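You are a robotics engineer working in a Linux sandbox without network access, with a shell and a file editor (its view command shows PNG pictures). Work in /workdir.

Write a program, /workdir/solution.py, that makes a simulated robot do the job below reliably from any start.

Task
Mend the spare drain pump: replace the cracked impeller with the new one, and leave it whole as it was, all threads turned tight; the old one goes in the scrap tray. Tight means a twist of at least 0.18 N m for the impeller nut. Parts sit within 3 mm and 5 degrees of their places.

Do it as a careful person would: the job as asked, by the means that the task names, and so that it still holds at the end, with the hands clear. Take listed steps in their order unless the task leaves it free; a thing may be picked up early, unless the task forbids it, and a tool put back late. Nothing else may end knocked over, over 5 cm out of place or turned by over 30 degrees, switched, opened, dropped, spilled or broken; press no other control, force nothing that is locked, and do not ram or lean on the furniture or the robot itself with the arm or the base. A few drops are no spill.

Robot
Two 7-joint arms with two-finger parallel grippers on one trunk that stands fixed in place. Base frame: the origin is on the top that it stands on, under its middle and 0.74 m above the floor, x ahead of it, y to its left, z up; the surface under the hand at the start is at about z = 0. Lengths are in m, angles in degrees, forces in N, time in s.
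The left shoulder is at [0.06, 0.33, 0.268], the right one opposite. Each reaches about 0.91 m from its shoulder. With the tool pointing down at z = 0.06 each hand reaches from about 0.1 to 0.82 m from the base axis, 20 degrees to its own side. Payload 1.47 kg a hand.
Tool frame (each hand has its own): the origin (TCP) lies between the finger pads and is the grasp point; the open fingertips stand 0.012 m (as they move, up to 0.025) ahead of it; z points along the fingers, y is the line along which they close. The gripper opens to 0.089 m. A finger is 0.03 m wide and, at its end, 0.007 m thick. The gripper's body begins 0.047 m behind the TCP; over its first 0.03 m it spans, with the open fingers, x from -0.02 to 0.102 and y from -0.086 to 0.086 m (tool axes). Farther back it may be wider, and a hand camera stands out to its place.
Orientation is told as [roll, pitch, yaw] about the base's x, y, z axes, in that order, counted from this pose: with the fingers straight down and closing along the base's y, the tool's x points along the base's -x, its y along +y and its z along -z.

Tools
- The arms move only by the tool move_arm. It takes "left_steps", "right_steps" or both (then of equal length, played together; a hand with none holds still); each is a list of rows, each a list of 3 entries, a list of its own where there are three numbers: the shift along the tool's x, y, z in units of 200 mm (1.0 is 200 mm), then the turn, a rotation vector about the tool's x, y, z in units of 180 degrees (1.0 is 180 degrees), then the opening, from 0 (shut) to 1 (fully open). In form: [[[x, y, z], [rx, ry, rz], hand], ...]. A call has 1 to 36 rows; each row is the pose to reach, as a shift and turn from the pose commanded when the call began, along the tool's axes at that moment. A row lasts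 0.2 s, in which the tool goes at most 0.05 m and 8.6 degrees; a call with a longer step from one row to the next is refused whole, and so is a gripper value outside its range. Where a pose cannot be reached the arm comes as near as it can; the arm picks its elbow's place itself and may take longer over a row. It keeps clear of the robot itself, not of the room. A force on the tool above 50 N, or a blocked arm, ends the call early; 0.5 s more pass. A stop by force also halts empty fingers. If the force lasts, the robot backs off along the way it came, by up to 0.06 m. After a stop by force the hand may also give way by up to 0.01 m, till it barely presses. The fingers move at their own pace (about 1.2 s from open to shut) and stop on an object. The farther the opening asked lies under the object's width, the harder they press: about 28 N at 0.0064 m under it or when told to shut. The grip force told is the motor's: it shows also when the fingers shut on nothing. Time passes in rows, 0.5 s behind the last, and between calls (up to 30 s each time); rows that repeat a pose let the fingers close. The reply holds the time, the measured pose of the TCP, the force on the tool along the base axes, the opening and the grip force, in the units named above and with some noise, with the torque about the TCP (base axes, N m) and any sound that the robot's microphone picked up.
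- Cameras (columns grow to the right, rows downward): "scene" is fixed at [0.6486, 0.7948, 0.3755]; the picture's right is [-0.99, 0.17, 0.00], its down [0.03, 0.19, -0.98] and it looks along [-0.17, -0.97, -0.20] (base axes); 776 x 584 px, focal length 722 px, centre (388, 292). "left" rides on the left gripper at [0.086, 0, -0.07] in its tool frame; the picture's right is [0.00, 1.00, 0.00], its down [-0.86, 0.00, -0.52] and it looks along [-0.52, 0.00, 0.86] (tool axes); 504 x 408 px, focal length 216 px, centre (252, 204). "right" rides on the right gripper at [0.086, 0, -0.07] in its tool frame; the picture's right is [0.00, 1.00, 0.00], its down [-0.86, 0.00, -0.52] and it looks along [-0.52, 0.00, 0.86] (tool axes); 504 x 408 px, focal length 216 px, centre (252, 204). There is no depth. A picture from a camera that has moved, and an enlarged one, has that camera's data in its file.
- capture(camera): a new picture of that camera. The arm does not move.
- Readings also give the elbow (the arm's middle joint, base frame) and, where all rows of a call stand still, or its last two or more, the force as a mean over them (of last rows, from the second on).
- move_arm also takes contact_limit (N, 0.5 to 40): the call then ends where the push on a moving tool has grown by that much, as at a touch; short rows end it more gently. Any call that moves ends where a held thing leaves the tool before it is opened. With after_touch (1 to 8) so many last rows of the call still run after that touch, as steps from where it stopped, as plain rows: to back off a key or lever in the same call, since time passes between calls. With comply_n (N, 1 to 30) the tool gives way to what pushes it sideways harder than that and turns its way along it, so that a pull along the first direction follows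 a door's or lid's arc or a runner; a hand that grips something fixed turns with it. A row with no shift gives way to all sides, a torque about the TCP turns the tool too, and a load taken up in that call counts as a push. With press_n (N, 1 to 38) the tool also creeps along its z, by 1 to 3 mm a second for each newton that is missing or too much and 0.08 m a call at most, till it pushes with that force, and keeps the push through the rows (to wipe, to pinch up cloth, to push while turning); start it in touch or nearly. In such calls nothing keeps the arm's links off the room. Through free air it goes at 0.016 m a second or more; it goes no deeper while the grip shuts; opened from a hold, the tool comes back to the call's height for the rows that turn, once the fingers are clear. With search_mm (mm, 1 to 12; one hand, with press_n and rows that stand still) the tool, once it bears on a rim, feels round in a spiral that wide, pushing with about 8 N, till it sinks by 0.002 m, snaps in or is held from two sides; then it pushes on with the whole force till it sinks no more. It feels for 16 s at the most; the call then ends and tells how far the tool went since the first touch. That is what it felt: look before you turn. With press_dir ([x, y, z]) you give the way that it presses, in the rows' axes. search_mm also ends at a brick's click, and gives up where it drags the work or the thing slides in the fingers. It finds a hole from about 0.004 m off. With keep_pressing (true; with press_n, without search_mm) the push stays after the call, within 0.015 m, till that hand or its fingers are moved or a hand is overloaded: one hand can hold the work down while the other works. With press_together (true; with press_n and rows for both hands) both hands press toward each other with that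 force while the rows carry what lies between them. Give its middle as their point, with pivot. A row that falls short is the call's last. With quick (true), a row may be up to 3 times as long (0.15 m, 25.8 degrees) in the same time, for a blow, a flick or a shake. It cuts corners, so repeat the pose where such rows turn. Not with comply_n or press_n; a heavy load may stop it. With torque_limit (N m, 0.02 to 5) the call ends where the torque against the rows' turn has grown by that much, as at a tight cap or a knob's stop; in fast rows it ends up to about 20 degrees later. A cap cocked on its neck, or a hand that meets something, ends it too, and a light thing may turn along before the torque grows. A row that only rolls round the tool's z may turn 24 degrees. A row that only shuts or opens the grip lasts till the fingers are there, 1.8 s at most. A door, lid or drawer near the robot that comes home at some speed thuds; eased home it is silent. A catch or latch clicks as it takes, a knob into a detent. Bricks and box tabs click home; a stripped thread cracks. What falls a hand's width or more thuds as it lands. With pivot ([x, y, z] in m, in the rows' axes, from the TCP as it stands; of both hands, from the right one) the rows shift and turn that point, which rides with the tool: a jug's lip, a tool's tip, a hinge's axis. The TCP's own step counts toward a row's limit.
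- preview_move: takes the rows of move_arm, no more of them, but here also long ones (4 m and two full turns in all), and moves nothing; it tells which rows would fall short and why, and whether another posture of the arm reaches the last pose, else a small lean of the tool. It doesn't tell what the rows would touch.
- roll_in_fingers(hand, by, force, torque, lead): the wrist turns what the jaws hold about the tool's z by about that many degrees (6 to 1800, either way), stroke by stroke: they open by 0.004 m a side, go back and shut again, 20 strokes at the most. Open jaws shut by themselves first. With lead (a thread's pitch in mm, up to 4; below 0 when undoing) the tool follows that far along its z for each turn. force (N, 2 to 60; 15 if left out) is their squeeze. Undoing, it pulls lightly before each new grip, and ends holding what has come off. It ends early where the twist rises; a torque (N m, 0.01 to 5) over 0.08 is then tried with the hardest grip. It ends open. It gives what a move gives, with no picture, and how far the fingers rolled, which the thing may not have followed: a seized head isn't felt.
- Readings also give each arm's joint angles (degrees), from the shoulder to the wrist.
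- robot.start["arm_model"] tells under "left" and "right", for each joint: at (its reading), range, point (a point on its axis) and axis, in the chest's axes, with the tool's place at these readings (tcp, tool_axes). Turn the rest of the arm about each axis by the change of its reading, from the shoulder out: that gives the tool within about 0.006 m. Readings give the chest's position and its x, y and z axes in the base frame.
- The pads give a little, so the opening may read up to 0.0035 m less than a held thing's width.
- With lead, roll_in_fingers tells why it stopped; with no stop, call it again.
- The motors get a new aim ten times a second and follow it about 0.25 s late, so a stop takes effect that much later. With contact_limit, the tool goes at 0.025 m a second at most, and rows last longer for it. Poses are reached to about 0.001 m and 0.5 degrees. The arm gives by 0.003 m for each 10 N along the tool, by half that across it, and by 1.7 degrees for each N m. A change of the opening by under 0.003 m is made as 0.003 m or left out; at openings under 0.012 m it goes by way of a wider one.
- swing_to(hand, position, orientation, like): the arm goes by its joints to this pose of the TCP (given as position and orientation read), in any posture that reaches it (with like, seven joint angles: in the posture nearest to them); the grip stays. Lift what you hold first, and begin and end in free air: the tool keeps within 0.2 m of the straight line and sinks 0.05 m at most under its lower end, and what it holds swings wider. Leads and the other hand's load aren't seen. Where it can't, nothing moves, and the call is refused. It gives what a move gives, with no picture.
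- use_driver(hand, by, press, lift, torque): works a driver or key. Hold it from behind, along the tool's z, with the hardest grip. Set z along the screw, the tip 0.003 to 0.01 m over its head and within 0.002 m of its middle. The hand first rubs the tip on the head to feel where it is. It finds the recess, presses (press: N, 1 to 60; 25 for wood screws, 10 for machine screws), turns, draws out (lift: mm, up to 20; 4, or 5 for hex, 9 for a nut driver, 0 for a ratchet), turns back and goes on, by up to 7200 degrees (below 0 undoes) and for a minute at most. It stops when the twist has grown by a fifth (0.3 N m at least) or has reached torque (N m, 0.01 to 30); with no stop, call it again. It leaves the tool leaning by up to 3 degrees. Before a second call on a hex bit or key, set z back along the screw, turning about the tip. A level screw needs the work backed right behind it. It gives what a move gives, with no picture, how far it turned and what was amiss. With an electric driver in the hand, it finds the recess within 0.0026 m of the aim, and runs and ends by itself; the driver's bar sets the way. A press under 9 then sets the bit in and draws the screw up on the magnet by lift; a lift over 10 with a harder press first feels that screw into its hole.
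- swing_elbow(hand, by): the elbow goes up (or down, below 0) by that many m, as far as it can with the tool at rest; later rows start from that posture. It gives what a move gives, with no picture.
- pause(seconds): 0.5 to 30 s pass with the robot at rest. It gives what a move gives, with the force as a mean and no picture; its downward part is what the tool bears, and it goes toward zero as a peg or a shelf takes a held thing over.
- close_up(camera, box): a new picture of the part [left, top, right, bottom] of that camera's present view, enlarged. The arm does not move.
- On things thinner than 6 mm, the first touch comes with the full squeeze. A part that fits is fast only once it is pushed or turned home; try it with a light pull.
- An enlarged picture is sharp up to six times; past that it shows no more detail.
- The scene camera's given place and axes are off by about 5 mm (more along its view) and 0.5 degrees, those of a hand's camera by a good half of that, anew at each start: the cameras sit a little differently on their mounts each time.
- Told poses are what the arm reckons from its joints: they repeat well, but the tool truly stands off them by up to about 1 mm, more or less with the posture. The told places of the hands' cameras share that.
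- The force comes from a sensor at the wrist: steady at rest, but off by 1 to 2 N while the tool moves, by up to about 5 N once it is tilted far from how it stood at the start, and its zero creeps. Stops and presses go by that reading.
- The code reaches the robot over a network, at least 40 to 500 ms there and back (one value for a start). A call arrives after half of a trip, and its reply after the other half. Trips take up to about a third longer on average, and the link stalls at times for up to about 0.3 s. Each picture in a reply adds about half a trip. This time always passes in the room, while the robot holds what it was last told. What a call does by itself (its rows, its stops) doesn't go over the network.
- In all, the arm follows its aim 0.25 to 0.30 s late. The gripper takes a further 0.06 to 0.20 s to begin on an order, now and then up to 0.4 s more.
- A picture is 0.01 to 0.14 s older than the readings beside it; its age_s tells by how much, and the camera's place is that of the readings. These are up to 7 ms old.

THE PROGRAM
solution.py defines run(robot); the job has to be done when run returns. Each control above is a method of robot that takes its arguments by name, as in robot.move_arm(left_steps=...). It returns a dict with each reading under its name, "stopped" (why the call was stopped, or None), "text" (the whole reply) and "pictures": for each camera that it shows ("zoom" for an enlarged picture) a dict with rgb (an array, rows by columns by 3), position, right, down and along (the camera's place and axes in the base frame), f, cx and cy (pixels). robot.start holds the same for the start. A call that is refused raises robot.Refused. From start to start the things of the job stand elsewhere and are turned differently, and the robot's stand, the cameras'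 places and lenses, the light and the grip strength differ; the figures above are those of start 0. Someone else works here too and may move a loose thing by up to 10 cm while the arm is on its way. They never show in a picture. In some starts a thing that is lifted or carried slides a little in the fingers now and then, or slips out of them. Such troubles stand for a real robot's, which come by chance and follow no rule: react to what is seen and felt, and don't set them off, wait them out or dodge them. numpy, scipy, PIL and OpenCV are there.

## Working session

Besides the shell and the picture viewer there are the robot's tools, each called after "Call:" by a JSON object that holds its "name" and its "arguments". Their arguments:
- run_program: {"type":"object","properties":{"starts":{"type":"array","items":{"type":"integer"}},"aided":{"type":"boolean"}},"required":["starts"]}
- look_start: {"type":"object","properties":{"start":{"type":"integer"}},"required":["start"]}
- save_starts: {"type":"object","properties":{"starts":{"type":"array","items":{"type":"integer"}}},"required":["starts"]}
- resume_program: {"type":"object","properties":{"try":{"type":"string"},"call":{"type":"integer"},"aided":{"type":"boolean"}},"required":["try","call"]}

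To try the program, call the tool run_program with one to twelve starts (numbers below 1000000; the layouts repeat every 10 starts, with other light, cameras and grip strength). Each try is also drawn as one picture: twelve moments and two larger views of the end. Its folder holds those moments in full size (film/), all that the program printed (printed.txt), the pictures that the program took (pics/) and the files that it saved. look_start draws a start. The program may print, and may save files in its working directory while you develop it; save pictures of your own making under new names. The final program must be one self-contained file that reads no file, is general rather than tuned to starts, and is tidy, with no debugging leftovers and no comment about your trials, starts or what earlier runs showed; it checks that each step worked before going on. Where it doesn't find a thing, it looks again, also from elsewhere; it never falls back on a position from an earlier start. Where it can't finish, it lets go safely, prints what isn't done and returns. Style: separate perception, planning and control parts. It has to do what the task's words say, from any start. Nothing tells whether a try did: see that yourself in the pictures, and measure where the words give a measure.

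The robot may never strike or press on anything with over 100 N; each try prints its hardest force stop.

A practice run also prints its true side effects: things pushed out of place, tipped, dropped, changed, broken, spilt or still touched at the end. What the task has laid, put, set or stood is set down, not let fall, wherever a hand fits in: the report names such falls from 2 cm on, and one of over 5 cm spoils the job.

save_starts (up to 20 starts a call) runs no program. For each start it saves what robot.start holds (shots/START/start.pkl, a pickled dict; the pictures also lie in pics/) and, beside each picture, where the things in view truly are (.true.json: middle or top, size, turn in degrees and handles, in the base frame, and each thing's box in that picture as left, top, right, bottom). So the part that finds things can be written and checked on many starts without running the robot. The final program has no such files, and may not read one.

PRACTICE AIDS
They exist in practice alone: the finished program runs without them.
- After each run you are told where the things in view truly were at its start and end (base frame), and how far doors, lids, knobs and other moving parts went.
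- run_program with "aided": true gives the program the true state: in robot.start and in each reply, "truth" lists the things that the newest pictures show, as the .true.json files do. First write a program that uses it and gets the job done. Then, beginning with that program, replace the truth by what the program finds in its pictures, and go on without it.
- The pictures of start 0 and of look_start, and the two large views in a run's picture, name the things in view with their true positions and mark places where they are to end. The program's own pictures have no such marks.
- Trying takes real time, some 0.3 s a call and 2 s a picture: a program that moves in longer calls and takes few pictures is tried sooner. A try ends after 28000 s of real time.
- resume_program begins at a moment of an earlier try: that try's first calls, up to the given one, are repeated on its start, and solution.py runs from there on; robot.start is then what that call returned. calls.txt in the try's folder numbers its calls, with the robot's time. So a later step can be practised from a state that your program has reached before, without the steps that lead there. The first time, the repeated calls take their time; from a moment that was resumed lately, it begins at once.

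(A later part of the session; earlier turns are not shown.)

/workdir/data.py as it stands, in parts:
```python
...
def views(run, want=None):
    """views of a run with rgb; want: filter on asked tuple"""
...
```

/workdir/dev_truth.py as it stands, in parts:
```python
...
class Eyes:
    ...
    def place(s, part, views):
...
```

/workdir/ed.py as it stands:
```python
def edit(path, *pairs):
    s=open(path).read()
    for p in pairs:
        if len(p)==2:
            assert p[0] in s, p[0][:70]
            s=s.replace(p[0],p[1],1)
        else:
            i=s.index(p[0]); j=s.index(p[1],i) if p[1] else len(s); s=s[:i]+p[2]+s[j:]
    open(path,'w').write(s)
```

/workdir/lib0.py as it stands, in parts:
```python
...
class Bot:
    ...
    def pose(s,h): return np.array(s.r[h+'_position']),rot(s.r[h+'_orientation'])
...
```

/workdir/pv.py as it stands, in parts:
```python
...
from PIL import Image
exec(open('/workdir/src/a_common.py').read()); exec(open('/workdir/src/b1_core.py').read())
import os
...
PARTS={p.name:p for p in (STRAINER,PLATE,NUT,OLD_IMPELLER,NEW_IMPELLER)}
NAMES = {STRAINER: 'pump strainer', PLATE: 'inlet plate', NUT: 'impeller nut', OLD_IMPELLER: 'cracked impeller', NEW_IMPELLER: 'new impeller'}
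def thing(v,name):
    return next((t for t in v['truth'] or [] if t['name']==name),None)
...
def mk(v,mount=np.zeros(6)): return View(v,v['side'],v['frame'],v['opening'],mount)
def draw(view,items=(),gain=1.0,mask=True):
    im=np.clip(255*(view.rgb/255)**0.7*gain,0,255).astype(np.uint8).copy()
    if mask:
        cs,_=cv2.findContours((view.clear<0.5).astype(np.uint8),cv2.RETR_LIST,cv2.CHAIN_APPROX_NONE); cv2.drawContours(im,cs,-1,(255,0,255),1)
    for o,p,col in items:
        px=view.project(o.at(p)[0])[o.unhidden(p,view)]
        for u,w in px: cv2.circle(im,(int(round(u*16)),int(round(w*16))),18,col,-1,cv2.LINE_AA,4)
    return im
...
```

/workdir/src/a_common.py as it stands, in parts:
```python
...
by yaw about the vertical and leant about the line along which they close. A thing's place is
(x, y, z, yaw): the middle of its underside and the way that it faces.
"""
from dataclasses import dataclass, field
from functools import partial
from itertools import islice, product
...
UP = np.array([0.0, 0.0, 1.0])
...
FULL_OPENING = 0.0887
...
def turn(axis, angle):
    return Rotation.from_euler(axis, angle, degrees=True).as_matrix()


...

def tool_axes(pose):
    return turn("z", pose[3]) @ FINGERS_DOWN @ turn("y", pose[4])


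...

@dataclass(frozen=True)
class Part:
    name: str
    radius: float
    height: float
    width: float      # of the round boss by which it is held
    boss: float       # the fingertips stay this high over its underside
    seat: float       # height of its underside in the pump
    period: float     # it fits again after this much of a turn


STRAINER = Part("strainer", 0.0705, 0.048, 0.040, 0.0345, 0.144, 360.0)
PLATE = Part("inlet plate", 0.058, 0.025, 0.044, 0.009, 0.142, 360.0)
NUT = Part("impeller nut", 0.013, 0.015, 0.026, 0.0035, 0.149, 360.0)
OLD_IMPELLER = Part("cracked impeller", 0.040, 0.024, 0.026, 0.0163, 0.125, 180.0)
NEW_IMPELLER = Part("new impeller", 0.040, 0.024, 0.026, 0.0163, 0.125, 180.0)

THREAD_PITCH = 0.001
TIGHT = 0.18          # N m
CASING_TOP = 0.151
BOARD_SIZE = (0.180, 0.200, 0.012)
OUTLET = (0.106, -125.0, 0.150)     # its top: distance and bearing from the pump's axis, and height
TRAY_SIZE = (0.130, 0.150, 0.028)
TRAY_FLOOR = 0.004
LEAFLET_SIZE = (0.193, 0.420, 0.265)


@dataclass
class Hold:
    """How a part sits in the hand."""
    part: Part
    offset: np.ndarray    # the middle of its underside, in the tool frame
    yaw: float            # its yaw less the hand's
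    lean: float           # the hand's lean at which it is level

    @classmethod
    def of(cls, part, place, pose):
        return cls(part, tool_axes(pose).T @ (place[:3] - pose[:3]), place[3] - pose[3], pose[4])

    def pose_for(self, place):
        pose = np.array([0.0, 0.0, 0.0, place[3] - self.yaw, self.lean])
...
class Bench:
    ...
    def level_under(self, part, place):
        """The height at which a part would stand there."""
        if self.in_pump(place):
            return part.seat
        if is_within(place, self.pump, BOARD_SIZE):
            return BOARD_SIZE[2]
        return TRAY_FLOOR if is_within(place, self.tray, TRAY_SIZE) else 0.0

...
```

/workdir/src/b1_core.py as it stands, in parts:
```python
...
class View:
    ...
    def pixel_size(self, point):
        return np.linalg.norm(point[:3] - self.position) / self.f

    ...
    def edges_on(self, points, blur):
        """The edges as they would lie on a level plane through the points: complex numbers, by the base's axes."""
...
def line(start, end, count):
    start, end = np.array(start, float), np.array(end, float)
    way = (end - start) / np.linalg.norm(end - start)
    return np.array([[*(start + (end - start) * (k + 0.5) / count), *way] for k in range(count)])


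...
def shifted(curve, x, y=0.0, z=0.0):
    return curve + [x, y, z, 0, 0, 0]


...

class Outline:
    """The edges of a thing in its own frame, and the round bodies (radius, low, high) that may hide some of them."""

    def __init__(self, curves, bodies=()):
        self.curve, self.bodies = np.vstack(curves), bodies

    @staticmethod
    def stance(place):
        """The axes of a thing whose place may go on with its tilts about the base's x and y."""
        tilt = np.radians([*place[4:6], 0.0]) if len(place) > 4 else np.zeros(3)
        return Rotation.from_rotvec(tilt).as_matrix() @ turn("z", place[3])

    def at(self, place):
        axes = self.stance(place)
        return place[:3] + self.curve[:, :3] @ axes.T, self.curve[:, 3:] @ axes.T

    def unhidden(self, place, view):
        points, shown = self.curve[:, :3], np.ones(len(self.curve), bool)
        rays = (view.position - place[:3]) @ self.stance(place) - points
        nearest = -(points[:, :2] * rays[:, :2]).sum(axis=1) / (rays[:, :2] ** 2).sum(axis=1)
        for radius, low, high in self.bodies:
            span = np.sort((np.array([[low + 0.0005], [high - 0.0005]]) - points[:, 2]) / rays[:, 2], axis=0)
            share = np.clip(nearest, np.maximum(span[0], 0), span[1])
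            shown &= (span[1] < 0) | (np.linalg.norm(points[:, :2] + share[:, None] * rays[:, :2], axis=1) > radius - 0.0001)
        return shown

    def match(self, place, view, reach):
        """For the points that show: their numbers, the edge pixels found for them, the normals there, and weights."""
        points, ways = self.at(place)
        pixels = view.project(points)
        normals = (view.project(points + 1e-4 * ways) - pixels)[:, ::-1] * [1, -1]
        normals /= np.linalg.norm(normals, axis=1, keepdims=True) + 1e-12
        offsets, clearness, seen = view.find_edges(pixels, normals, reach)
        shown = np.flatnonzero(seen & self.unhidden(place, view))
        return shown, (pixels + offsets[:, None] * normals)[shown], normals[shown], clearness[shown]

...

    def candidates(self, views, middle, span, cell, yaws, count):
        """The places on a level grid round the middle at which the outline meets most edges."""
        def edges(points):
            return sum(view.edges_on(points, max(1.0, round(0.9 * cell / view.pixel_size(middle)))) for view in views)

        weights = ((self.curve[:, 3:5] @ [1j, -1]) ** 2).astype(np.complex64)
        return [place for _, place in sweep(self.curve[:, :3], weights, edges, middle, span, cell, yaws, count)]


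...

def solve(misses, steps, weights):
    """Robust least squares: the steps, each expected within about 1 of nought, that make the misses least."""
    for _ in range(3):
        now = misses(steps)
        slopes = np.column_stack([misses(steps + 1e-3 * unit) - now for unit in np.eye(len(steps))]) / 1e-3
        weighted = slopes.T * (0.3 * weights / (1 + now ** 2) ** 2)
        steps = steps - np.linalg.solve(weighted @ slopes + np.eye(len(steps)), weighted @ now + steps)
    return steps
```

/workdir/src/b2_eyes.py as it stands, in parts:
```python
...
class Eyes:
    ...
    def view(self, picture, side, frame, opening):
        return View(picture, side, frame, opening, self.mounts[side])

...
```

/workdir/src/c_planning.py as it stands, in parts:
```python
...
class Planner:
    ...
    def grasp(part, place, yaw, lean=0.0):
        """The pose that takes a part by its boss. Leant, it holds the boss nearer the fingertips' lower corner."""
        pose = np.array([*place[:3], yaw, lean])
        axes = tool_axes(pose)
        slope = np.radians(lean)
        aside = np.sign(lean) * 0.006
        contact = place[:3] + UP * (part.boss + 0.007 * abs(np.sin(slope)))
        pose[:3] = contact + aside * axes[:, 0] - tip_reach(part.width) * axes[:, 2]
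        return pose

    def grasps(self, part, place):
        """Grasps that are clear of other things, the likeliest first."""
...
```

View /workdir/pics/s1.png

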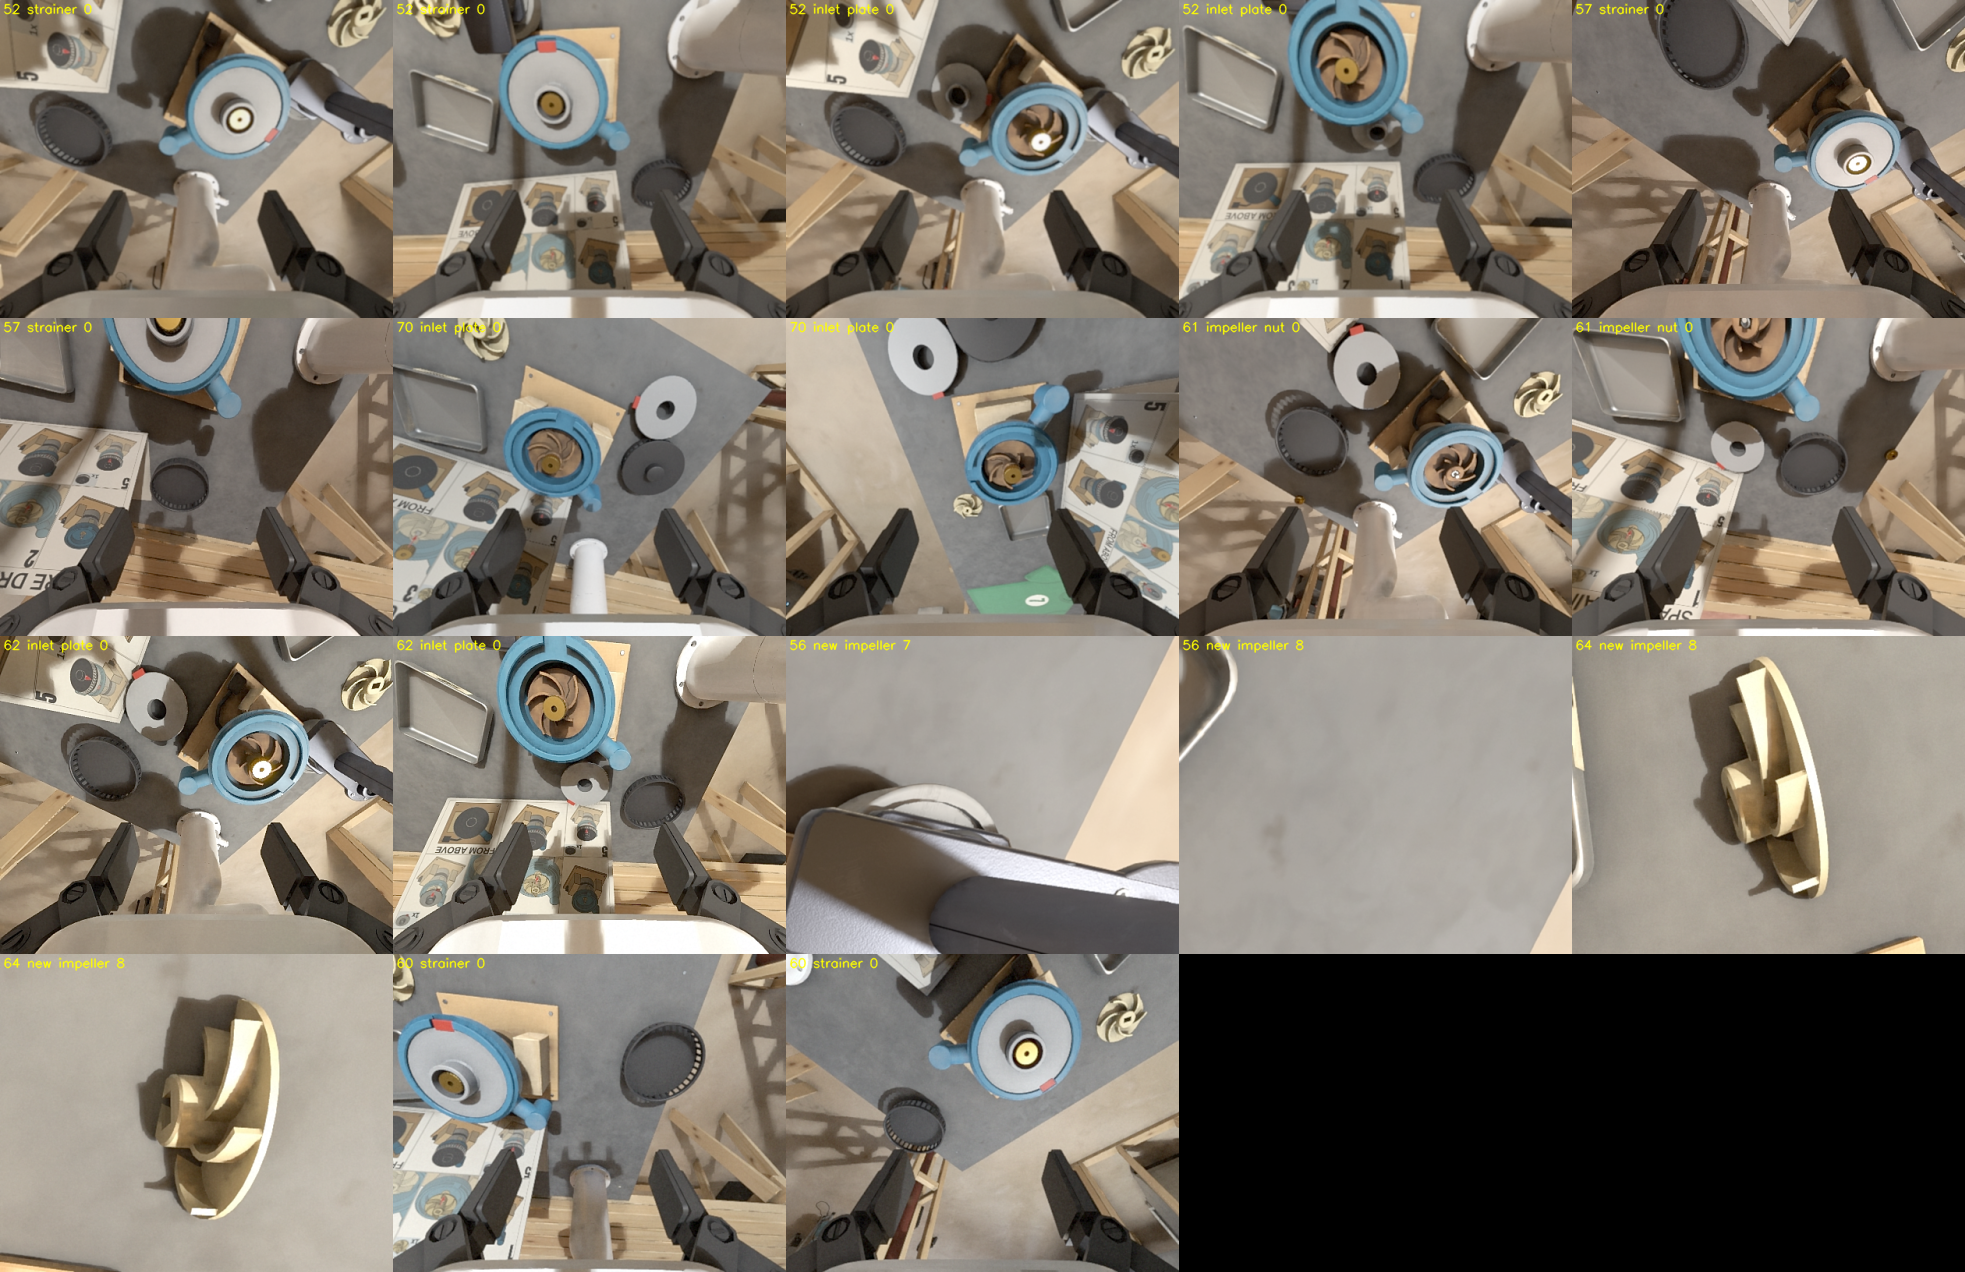

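```bash
cd /workdir && cat > e1.py <<'E'
from ed import edit
edit('src/a_common.py',
('''(x, y, z, yaw): the middle of its underside and the way that it faces.
''','''(x, y, z, yaw): the middle of its underside and the way that it faces. If it leans, its tilts about
the base's x and y follow.
'''),
('from functools import partial','from functools import lru_cache, partial'),
('def tool_axes(pose):','''def stance(place):
    """The axes of a thing at a place."""
    tilt = np.radians([*place[4:6], 0.0]) if len(place) > 4 else np.zeros(3)
    return Rotation.from_rotvec(tilt).as_matrix() @ turn("z", place[3])


def tilt_of(place):
    return float(np.linalg.norm(place[4:]))


def lean_against(place, axes):
    """By how much a hand with these axes leans against a thing, about its closing line."""
    upward = axes.T @ stance(place)[:, 2]
    return float(np.degrees(np.arctan2(upward[0], -upward[2])))


def tool_axes(pose):'''),
('@dataclass(frozen=True)','THREAD_PITCH','''@dataclass(frozen=True)
class Part:
    """A part, standing in one of the ways that it can."""
    name: str
    radius: float
    height: float
    width: float            # of what it is held by
    boss: float             # the fingertips stay this high over its underside
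    aside: float = 0.0      # it is held this far from its axis
    seat: float = 0.0       # height of its underside in the pump
    rim: float = 0.0        # thickness of its edge
    period: float = 360.0   # it fits again after this much of a turn
    fallen: "Part" = None   # if it stands wrongly: the same part, upright

    @property
    def upright(self):
        return self.fallen or self

    @property
    def ways(self):
        return [self, *(way for way in FALLEN if way.fallen is self)]

    @property
    def opening(self):
        return min(self.width + (0.012 if self.aside and self.width > 0.02 else 0.022), FULL_OPENING)


STRAINER = Part("strainer", 0.0705, 0.048, 0.040, 0.0345, seat=0.144, rim=0.031)
PLATE = Part("inlet plate", 0.058, 0.025, 0.044, 0.009, seat=0.142, rim=0.005)
NUT = Part("impeller nut", 0.013, 0.015, 0.026, 0.0035, seat=0.149)
OLD_IMPELLER = Part("cracked impeller", 0.040, 0.024, 0.026, 0.0163, seat=0.125, rim=0.015, period=180.0)
NEW_IMPELLER = Part("new impeller", 0.040, 0.024, 0.026, 0.0163, seat=0.125, rim=0.015, period=180.0)

UPTURNED_STRAINER = Part("upturned strainer", 0.0705, 0.048, 0.005, 0.028, aside=0.068, fallen=STRAINER)
UPTURNED_PLATE = Part("upturned inlet plate", 0.058, 0.025, 0.047, 0.012, aside=0.034, fallen=PLATE)
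UPTURNED_NUT = Part("upturned nut", 0.013, 0.015, 0.026, 0.0015, fallen=NUT)
LYING_NUT = Part("nut on its side", 0.013, 0.026, 0.026, 0.002, fallen=NUT)     # it faces the way of its underside
UPTURNED_OLD = Part("upturned cracked impeller", 0.040, 0.024, 0.080, 0.011, period=180.0, fallen=OLD_IMPELLER)
UPTURNED_NEW = Part("upturned new impeller", 0.040, 0.024, 0.080, 0.011, period=180.0, fallen=NEW_IMPELLER)
FALLEN = [UPTURNED_STRAINER, UPTURNED_PLATE, UPTURNED_NUT, LYING_NUT, UPTURNED_OLD, UPTURNED_NEW]

'''),
('''        return cls(part, tool_axes(pose).T @ (place[:3] - pose[:3]), place[3] - pose[3], pose[4])
''','''        axes = tool_axes(pose)
        return cls(part, axes.T @ (place[:3] - pose[:3]), place[3] - pose[3], lean_against(place, axes))

    def tipped(self, part, lean):
        """The same hold, for standing the part another way by leaning the hand."""
        before, after = (tool_axes([0, 0, 0, 0, angle]).T @ UP for angle in (self.lean, lean))
        return Hold(part, self.offset + (before * self.part.height - after * part.height) / 2, 0.0, lean)
'''),
('            return part.seat\n','            return part.upright.seat\n'),
)
edit('src/b1_core.py',
('class Outline:','    def match(','''class Outline:
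    """The edges of a thing, and the round bodies (radius, low, high) that may hide some of them.

    Both are given in the thing's own frame, which may be laid over by axes and origin."""

    def __init__(self, curves, bodies=(), axes=np.eye(3), origin=np.zeros(3)):
        self.own, self.bodies, self.axes, self.origin = np.vstack(curves), bodies, axes, origin
        self.curve = shifted((self.own.reshape(-1, 3) @ axes.T).reshape(-1, 6), *origin)

    def at(self, place):
        axes = stance(place)
        return place[:3] + self.curve[:, :3] @ axes.T, self.curve[:, 3:] @ axes.T

    def unhidden(self, place, view):
        points, shown = self.own[:, :3], np.ones(len(self.own), bool)
        rays = ((view.position - place[:3]) @ stance(place) - self.origin) @ self.axes - points
        nearest = -(points[:, :2] * rays[:, :2]).sum(axis=1) / (rays[:, :2] ** 2).sum(axis=1)
        for radius, low, high in self.bodies:
            span = np.sort((np.array([[low + 0.0005], [high - 0.0005]]) - points[:, 2]) / rays[:, 2], axis=0)
            share = np.clip(nearest, np.maximum(span[0], 0), span[1])
            shown &= (span[1] < 0) | (np.linalg.norm(points[:, :2] + share[:, None] * rays[:, :2], axis=1) > radius - 0.0001)
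        return shown

'''),
('''    def candidates(self''','def solve(','''    def candidates(self, views, middle, span, cell, yaws, count, tilts=((),)):
        """The places on a level grid round the middle at which the outline meets most edges."""
        def edges(points):
            return sum(view.edges_on(points, max(1.0, round(0.9 * cell / view.pixel_size(middle)))) for view in views)

        weights = ((self.curve[:, 3:5] @ [1j, -1]) ** 2).astype(np.complex64)
        return [place for _, place in sweep(self.curve[:, :3], weights, edges, middle, span, cell, yaws, count, tilts)]


def sweep(points, weights, field, middle, span, cell, yaws, count, tilts=((),)):
    """Slide, turn and tilt the points over a level grid; gives the highest weighted sums of the field at them, with their places.

    Complex weights and values stand for edges, by twice the angle of their normal."""
    counts = np.round(np.broadcast_to(span, 2) / cell).astype(int)
    rim = int(np.linalg.norm(points, axis=1).max() / cell) + 2
    axes = [middle[k] + cell * np.arange(-counts[k] - rim, counts[k] + rim + 1) for k in (0, 1)]
    grid = np.stack(np.meshgrid(*axes, [middle[2]], indexing="ij"), axis=-1)[:, :, 0]
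    layer = lru_cache(None)(lambda level: field(grid + UP * level * cell))
    stances = np.array([[yaw, *tilt] for yaw, tilt in product(yaws, tilts)])
    scores = np.zeros((len(stances), *(2 * counts + 1)), np.float32)
    for score, angles in zip(scores, stances):
        spin = np.exp(-2j * np.radians(angles[0])) if np.iscomplexobj(weights) else 1.0
        cells = np.round(points @ stance([0, 0, 0, *angles]).T / cell).astype(int) + [rim, rim, 0]
        for (i, j, level), weight in zip(cells.tolist(), np.conj(weights) * spin):
            score += (weight * layer(level)[i:i + score.shape[0], j:j + score.shape[1]]).real
    inner, best, found = grid[rim:-rim, rim:-rim], scores.max(axis=0), []
    while len(found) < count and best.max() > 0:
        at = np.unravel_index(best.argmax(), best.shape)
        found.append((best[at], np.append(inner[at], stances[scores[:, at[0], at[1]].argmax()])))
        best[np.linalg.norm(inner - inner[at], axis=2) < 4 * cell] = 0
    return found


'''))
E
python3 e1.py; cat > t18.py <<'E'
from pv import *
import sys,glob,pickle
ims=[];L=[]
for r in sorted(glob.glob('runs/02[67]*')):
    r=os.path.basename(r); seen=set()
    for v in data.views(r,lambda a:a[0]=='near'):
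        p=v['asked'][0][1]; t=thing(v,NAMES[PARTS[p]])
        if t and t['tilt']>5 and p not in seen and t['centre'][2]>0: seen.add(p); ims.append(draw(mk(v),mask=False)); L.append(f"{r[-2:]} {p} {t['tilt']} {t['foot_top_z']}")
print(len(ims)); grid(ims[:30],cols=6,labels=L,scale=0.66)
E
python3 t18.py
```

```text
26
```

View /workdir/pics/s1.png

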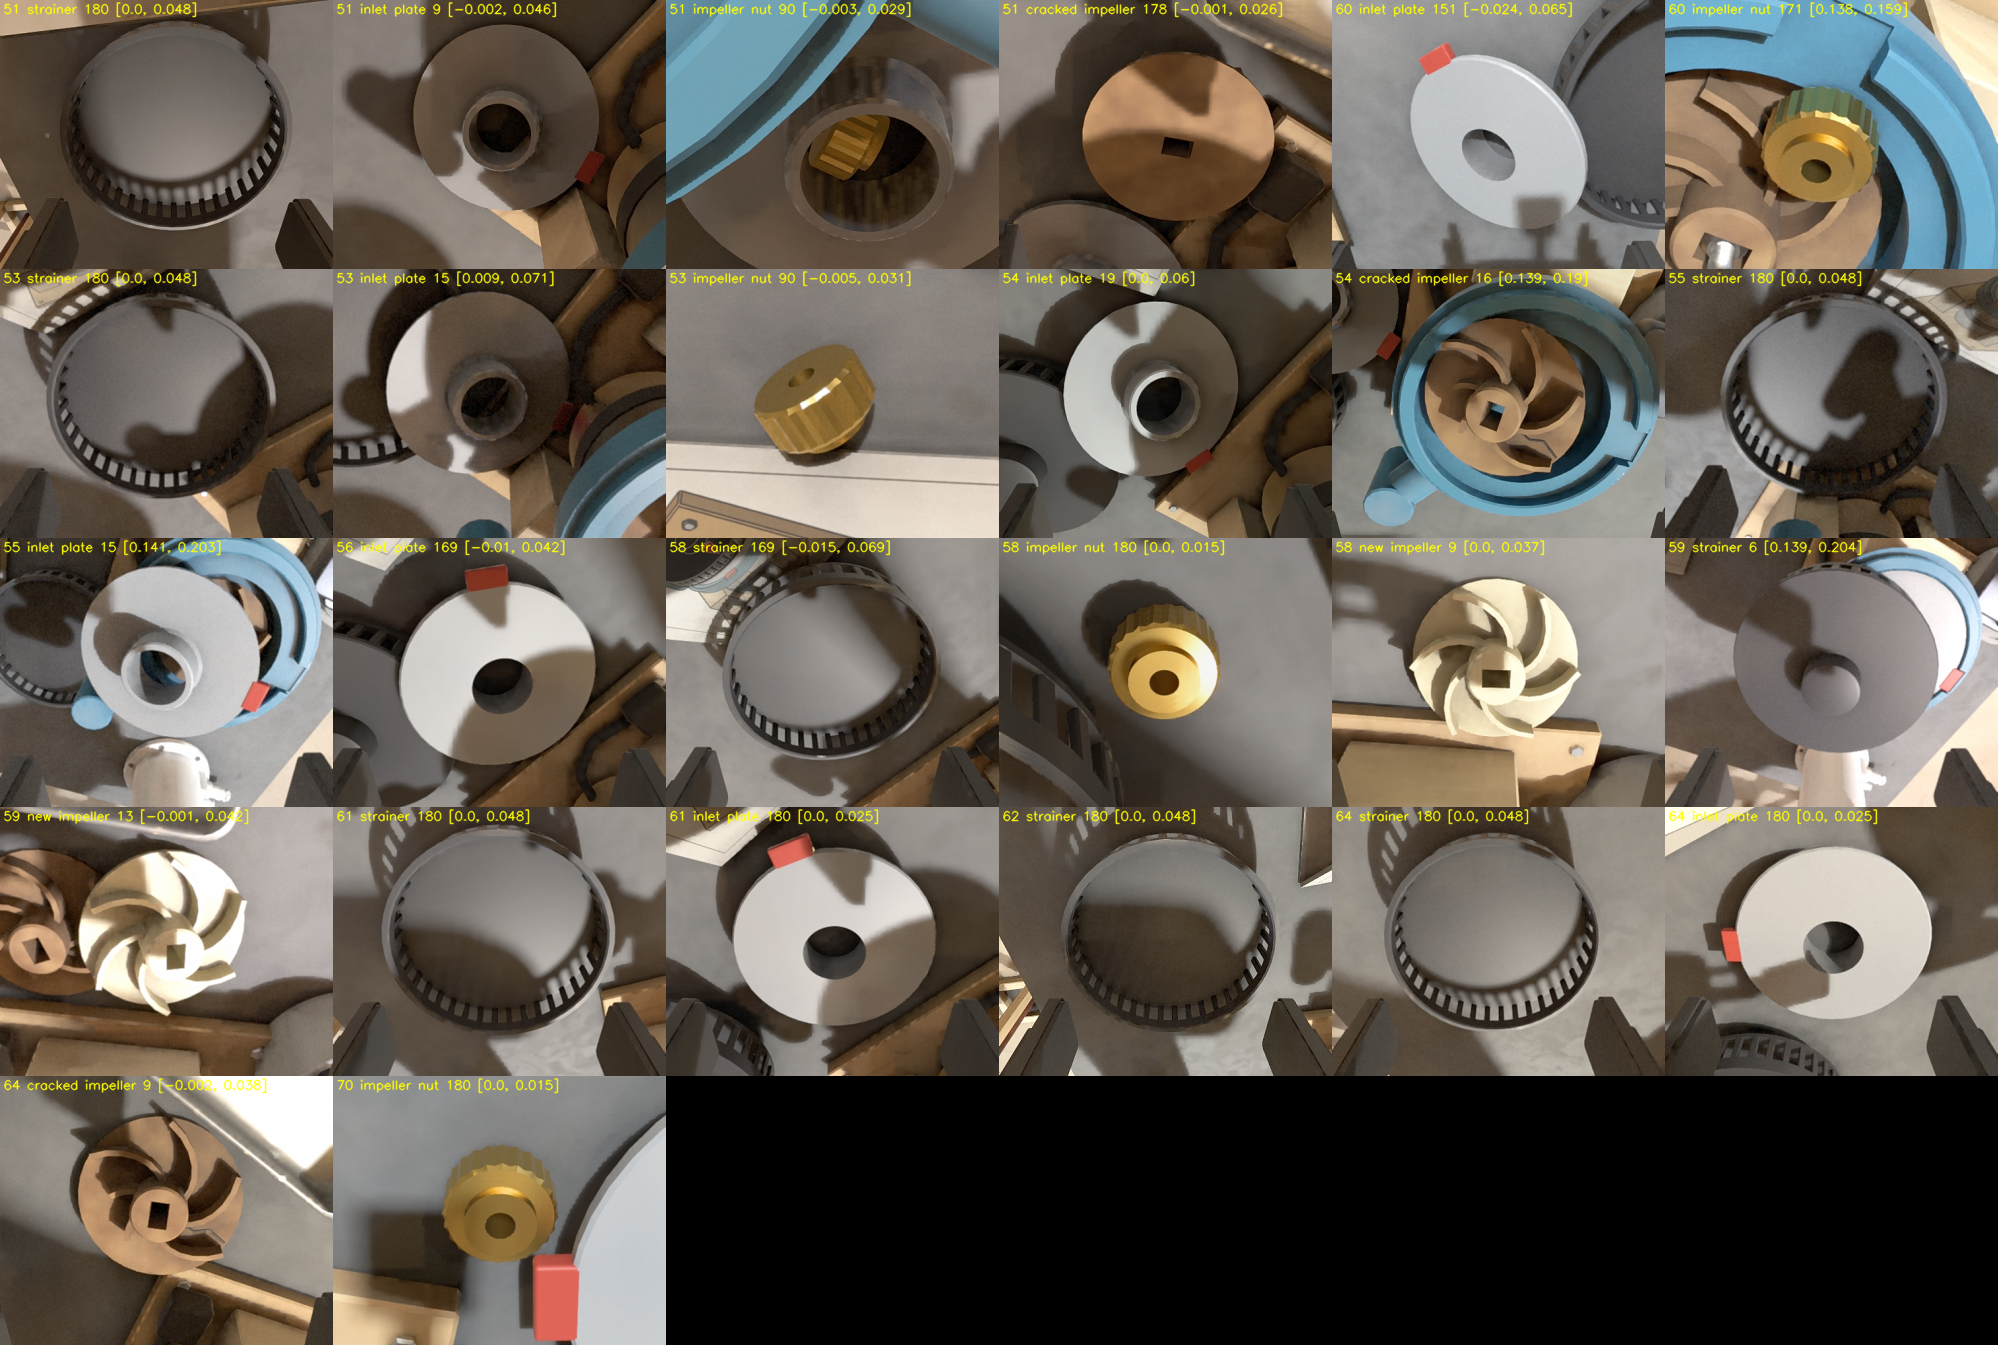

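```bash
cd /workdir; ls; wc -l src/*; cat build.sh; cat src/a_common.py
```

```text
acc.pkl
build.sh
cal.py
cols.pkl
data.py
dev_drop.py
dev_eyes.py
dev_log.py
dev_truth.py
e1.py
ed.py
exp.py
exp_tail.py
keep
kin.py
kin0.py
last.sh
lg.py
lib0.py
mock.py
mounts.pkl
o10.txt
o12.txt
pics
pv.py
runs
sheet.py
shots
solution.py
src
start0
states.pkl
t1.py
t10.py
t11.py
t12.py
t13.py
t14.py
t15.py
t16.py
t17.py
t18.py
t2.py
t3.py
t4.py
t5.py
t6.py
t7.py
t8.py
t9.py
util.py
  201 src/a_common.py
  244 src/b1_core.py
  290 src/b2_eyes.py
  219 src/c_planning.py
  191 src/d_control.py
  451 src/e_job.py
 1596 total
#!/bin/bash
# build.sh log|final [extra dev file]
cd /workdir
S="src/a_common.py src/b1_core.py src/b2_eyes.py src/c_planning.py src/d_control.py src/e_job.py"
case $1 in
log) cat $S dev_log.py dev_eyes.py $2 > solution.py;;
final) cat $S > solution.py;;
esac
python3 -m pyflakes solution.py 2>/dev/null; python3 -c "import solution"; wc -l solution.py
"""Replace the cracked impeller of the spare drain pump.

The strainer, the inlet plate and the nut are taken off and set aside, the old impeller goes into
the scrap tray, and the pump is built up again round the new one.

Lengths are in m and angles in degrees. A hand's pose is (x, y, z, yaw, lean): fingers down, turned
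by yaw about the vertical and leant about the line along which they close. A thing's place is
(x, y, z, yaw): the middle of its underside and the way that it faces. If it leans, its tilts about
the base's x and y follow.
"""
from dataclasses import dataclass, field
from functools import lru_cache, partial
from itertools import islice, product

import cv2
import numpy as np
from scipy.ndimage import uniform_filter1d
from scipy.spatial.transform import Rotation


# ======================================================================================
# Geometry, and the things of the job
# ======================================================================================

UP = np.array([0.0, 0.0, 1.0])
FINGERS_DOWN = np.diag([-1.0, 1.0, -1.0])
FULL_OPENING = 0.0887


class Trouble(Exception):
    """A step did not work."""


class Lost(Trouble):
    """The part is not in the hand."""


def wrap(angle, period=360.0):
    return (angle + period / 2) % period - period / 2


def heading(angle):
    return np.array([np.cos(np.radians(angle)), np.sin(np.radians(angle))])


def bearing(vector):
    return float(np.degrees(np.arctan2(vector[1], vector[0])))


def turn(axis, angle):
    return Rotation.from_euler(axis, angle, degrees=True).as_matrix()


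def is_within(points, place, size, margin=0.0):
    """Whether points lie over the footprint of a box, grown by the margin."""
    inside = (points[..., :2] - place[:2]) @ turn("z", place[3])[:2, :2]
    return np.all(np.abs(inside) < np.array(size[:2]) / 2 + margin, axis=-1)


def stance(place):
    """The axes of a thing at a place."""
    tilt = np.radians([*place[4:6], 0.0]) if len(place) > 4 else np.zeros(3)
    return Rotation.from_rotvec(tilt).as_matrix() @ turn("z", place[3])


def tilt_of(place):
    return float(np.linalg.norm(place[4:]))


def lean_against(place, axes):
    """By how much a hand with these axes leans against a thing, about its closing line."""
    upward = axes.T @ stance(place)[:, 2]
    return float(np.degrees(np.arctan2(upward[0], -upward[2])))


def tool_axes(pose):
    return turn("z", pose[3]) @ FINGERS_DOWN @ turn("y", pose[4])


def moved(pose, x=0.0, y=0.0, z=0.0, yaw=0.0):
    return np.asarray(pose) + [x, y, z, yaw, 0.0]


def backed(pose, distance):
    """The pose drawn back along the fingers."""
    return moved(pose, *(-distance * tool_axes(pose)[:, 2]))


def tip_reach(opening):
    """How far the fingertips stand ahead of the TCP: their links swing them out as they close."""
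    link = 0.055
    return 0.0247 - link + np.sqrt(link ** 2 - ((opening - 0.018) / 2) ** 2)


@dataclass(frozen=True)
class Part:
    """A part, standing in one of the ways that it can."""
    name: str
    radius: float
    height: float
    width: float            # of what it is held by
    boss: float             # the fingertips stay this high over its underside
    aside: float = 0.0      # it is held this far from its axis
    seat: float = 0.0       # height of its underside in the pump
    rim: float = 0.0        # thickness of its edge
    period: float = 360.0   # it fits again after this much of a turn
    fallen: "Part" = None   # if it stands wrongly: the same part, upright

    @property
    def upright(self):
        return self.fallen or self

    @property
    def ways(self):
        return [self, *(way for way in FALLEN if way.fallen is self)]

    @property
    def opening(self):
        return min(self.width + (0.012 if self.aside and self.width > 0.02 else 0.022), FULL_OPENING)


STRAINER = Part("strainer", 0.0705, 0.048, 0.040, 0.0345, seat=0.144, rim=0.031)
PLATE = Part("inlet plate", 0.058, 0.025, 0.044, 0.009, seat=0.142, rim=0.005)
NUT = Part("impeller nut", 0.013, 0.015, 0.026, 0.0035, seat=0.149)
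OLD_IMPELLER = Part("cracked impeller", 0.040, 0.024, 0.026, 0.0163, seat=0.125, rim=0.015, period=180.0)
NEW_IMPELLER = Part("new impeller", 0.040, 0.024, 0.026, 0.0163, seat=0.125, rim=0.015, period=180.0)

UPTURNED_STRAINER = Part("upturned strainer", 0.0705, 0.048, 0.005, 0.028, aside=0.068, fallen=STRAINER)
UPTURNED_PLATE = Part("upturned inlet plate", 0.058, 0.025, 0.047, 0.012, aside=0.034, fallen=PLATE)
UPTURNED_NUT = Part("upturned nut", 0.013, 0.015, 0.026, 0.0015, fallen=NUT)
LYING_NUT = Part("nut on its side", 0.013, 0.026, 0.026, 0.002, fallen=NUT)     # it faces the way of its underside
UPTURNED_OLD = Part("upturned cracked impeller", 0.040, 0.024, 0.080, 0.011, period=180.0, fallen=OLD_IMPELLER)
UPTURNED_NEW = Part("upturned new impeller", 0.040, 0.024, 0.080, 0.011, period=180.0, fallen=NEW_IMPELLER)
FALLEN = [UPTURNED_STRAINER, UPTURNED_PLATE, UPTURNED_NUT, LYING_NUT, UPTURNED_OLD, UPTURNED_NEW]

THREAD_PITCH = 0.001
TIGHT = 0.18          # N m
CASING_TOP = 0.151
BOARD_SIZE = (0.180, 0.200, 0.012)
OUTLET = (0.106, -125.0, 0.150)     # its top: distance and bearing from the pump's axis, and height
TRAY_SIZE = (0.130, 0.150, 0.028)
TRAY_FLOOR = 0.004
LEAFLET_SIZE = (0.193, 0.420, 0.265)


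@dataclass
class Hold:
    """How a part sits in the hand."""
    part: Part
    offset: np.ndarray    # the middle of its underside, in the tool frame
    yaw: float            # its yaw less the hand's
    lean: float           # the hand's lean at which it is level

    @classmethod
    def of(cls, part, place, pose):
        axes = tool_axes(pose)
        return cls(part, axes.T @ (place[:3] - pose[:3]), place[3] - pose[3], lean_against(place, axes))

    def tipped(self, part, lean):
        """The same hold, for standing the part another way by leaning the hand."""
        before, after = (tool_axes([0, 0, 0, 0, angle]).T @ UP for angle in (self.lean, lean))
        return Hold(part, self.offset + (before * self.part.height - after * part.height) / 2, 0.0, lean)

    def pose_for(self, place):
        pose = np.array([0.0, 0.0, 0.0, place[3] - self.yaw, self.lean])
        pose[:3] = place[:3] - tool_axes(pose) @ self.offset
        return pose

    def pose_at(self, point, yaw):
        return self.pose_for(np.append(point[:3], yaw + self.yaw))

    def is_square(self):
        """Whether it is level, and near the middle of the fingers."""
        return abs(self.lean) < 3.0 and abs(self.offset[0]) < 0.006

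    def place_at(self, pose):
        return np.append(pose[:3] + tool_axes(pose) @ self.offset, pose[3] + self.yaw)


@dataclass
class Bench:
    """What is known of the workplace."""
    pump: np.ndarray = None       # faces the way of the notch in its casing
    tray: np.ndarray = None
    leaflet: np.ndarray = None
    room: np.ndarray = None       # (x, y, distance to the nearest thing or edge) over the bare top
    places: dict = field(default_factory=dict)

    def in_pump(self, place):
        return np.linalg.norm(place[:2] - self.pump[:2]) < 0.06 and place[2] > 0.1

    def level_under(self, part, place):
        """The height at which a part would stand there."""
        if self.in_pump(place):
            return part.upright.seat
        if is_within(place, self.pump, BOARD_SIZE):
            return BOARD_SIZE[2]
        return TRAY_FLOOR if is_within(place, self.tray, TRAY_SIZE) else 0.0

    def in_tray(self, place):
        return is_within(place, self.tray, TRAY_SIZE, -0.03) and place[2] < 0.02
```

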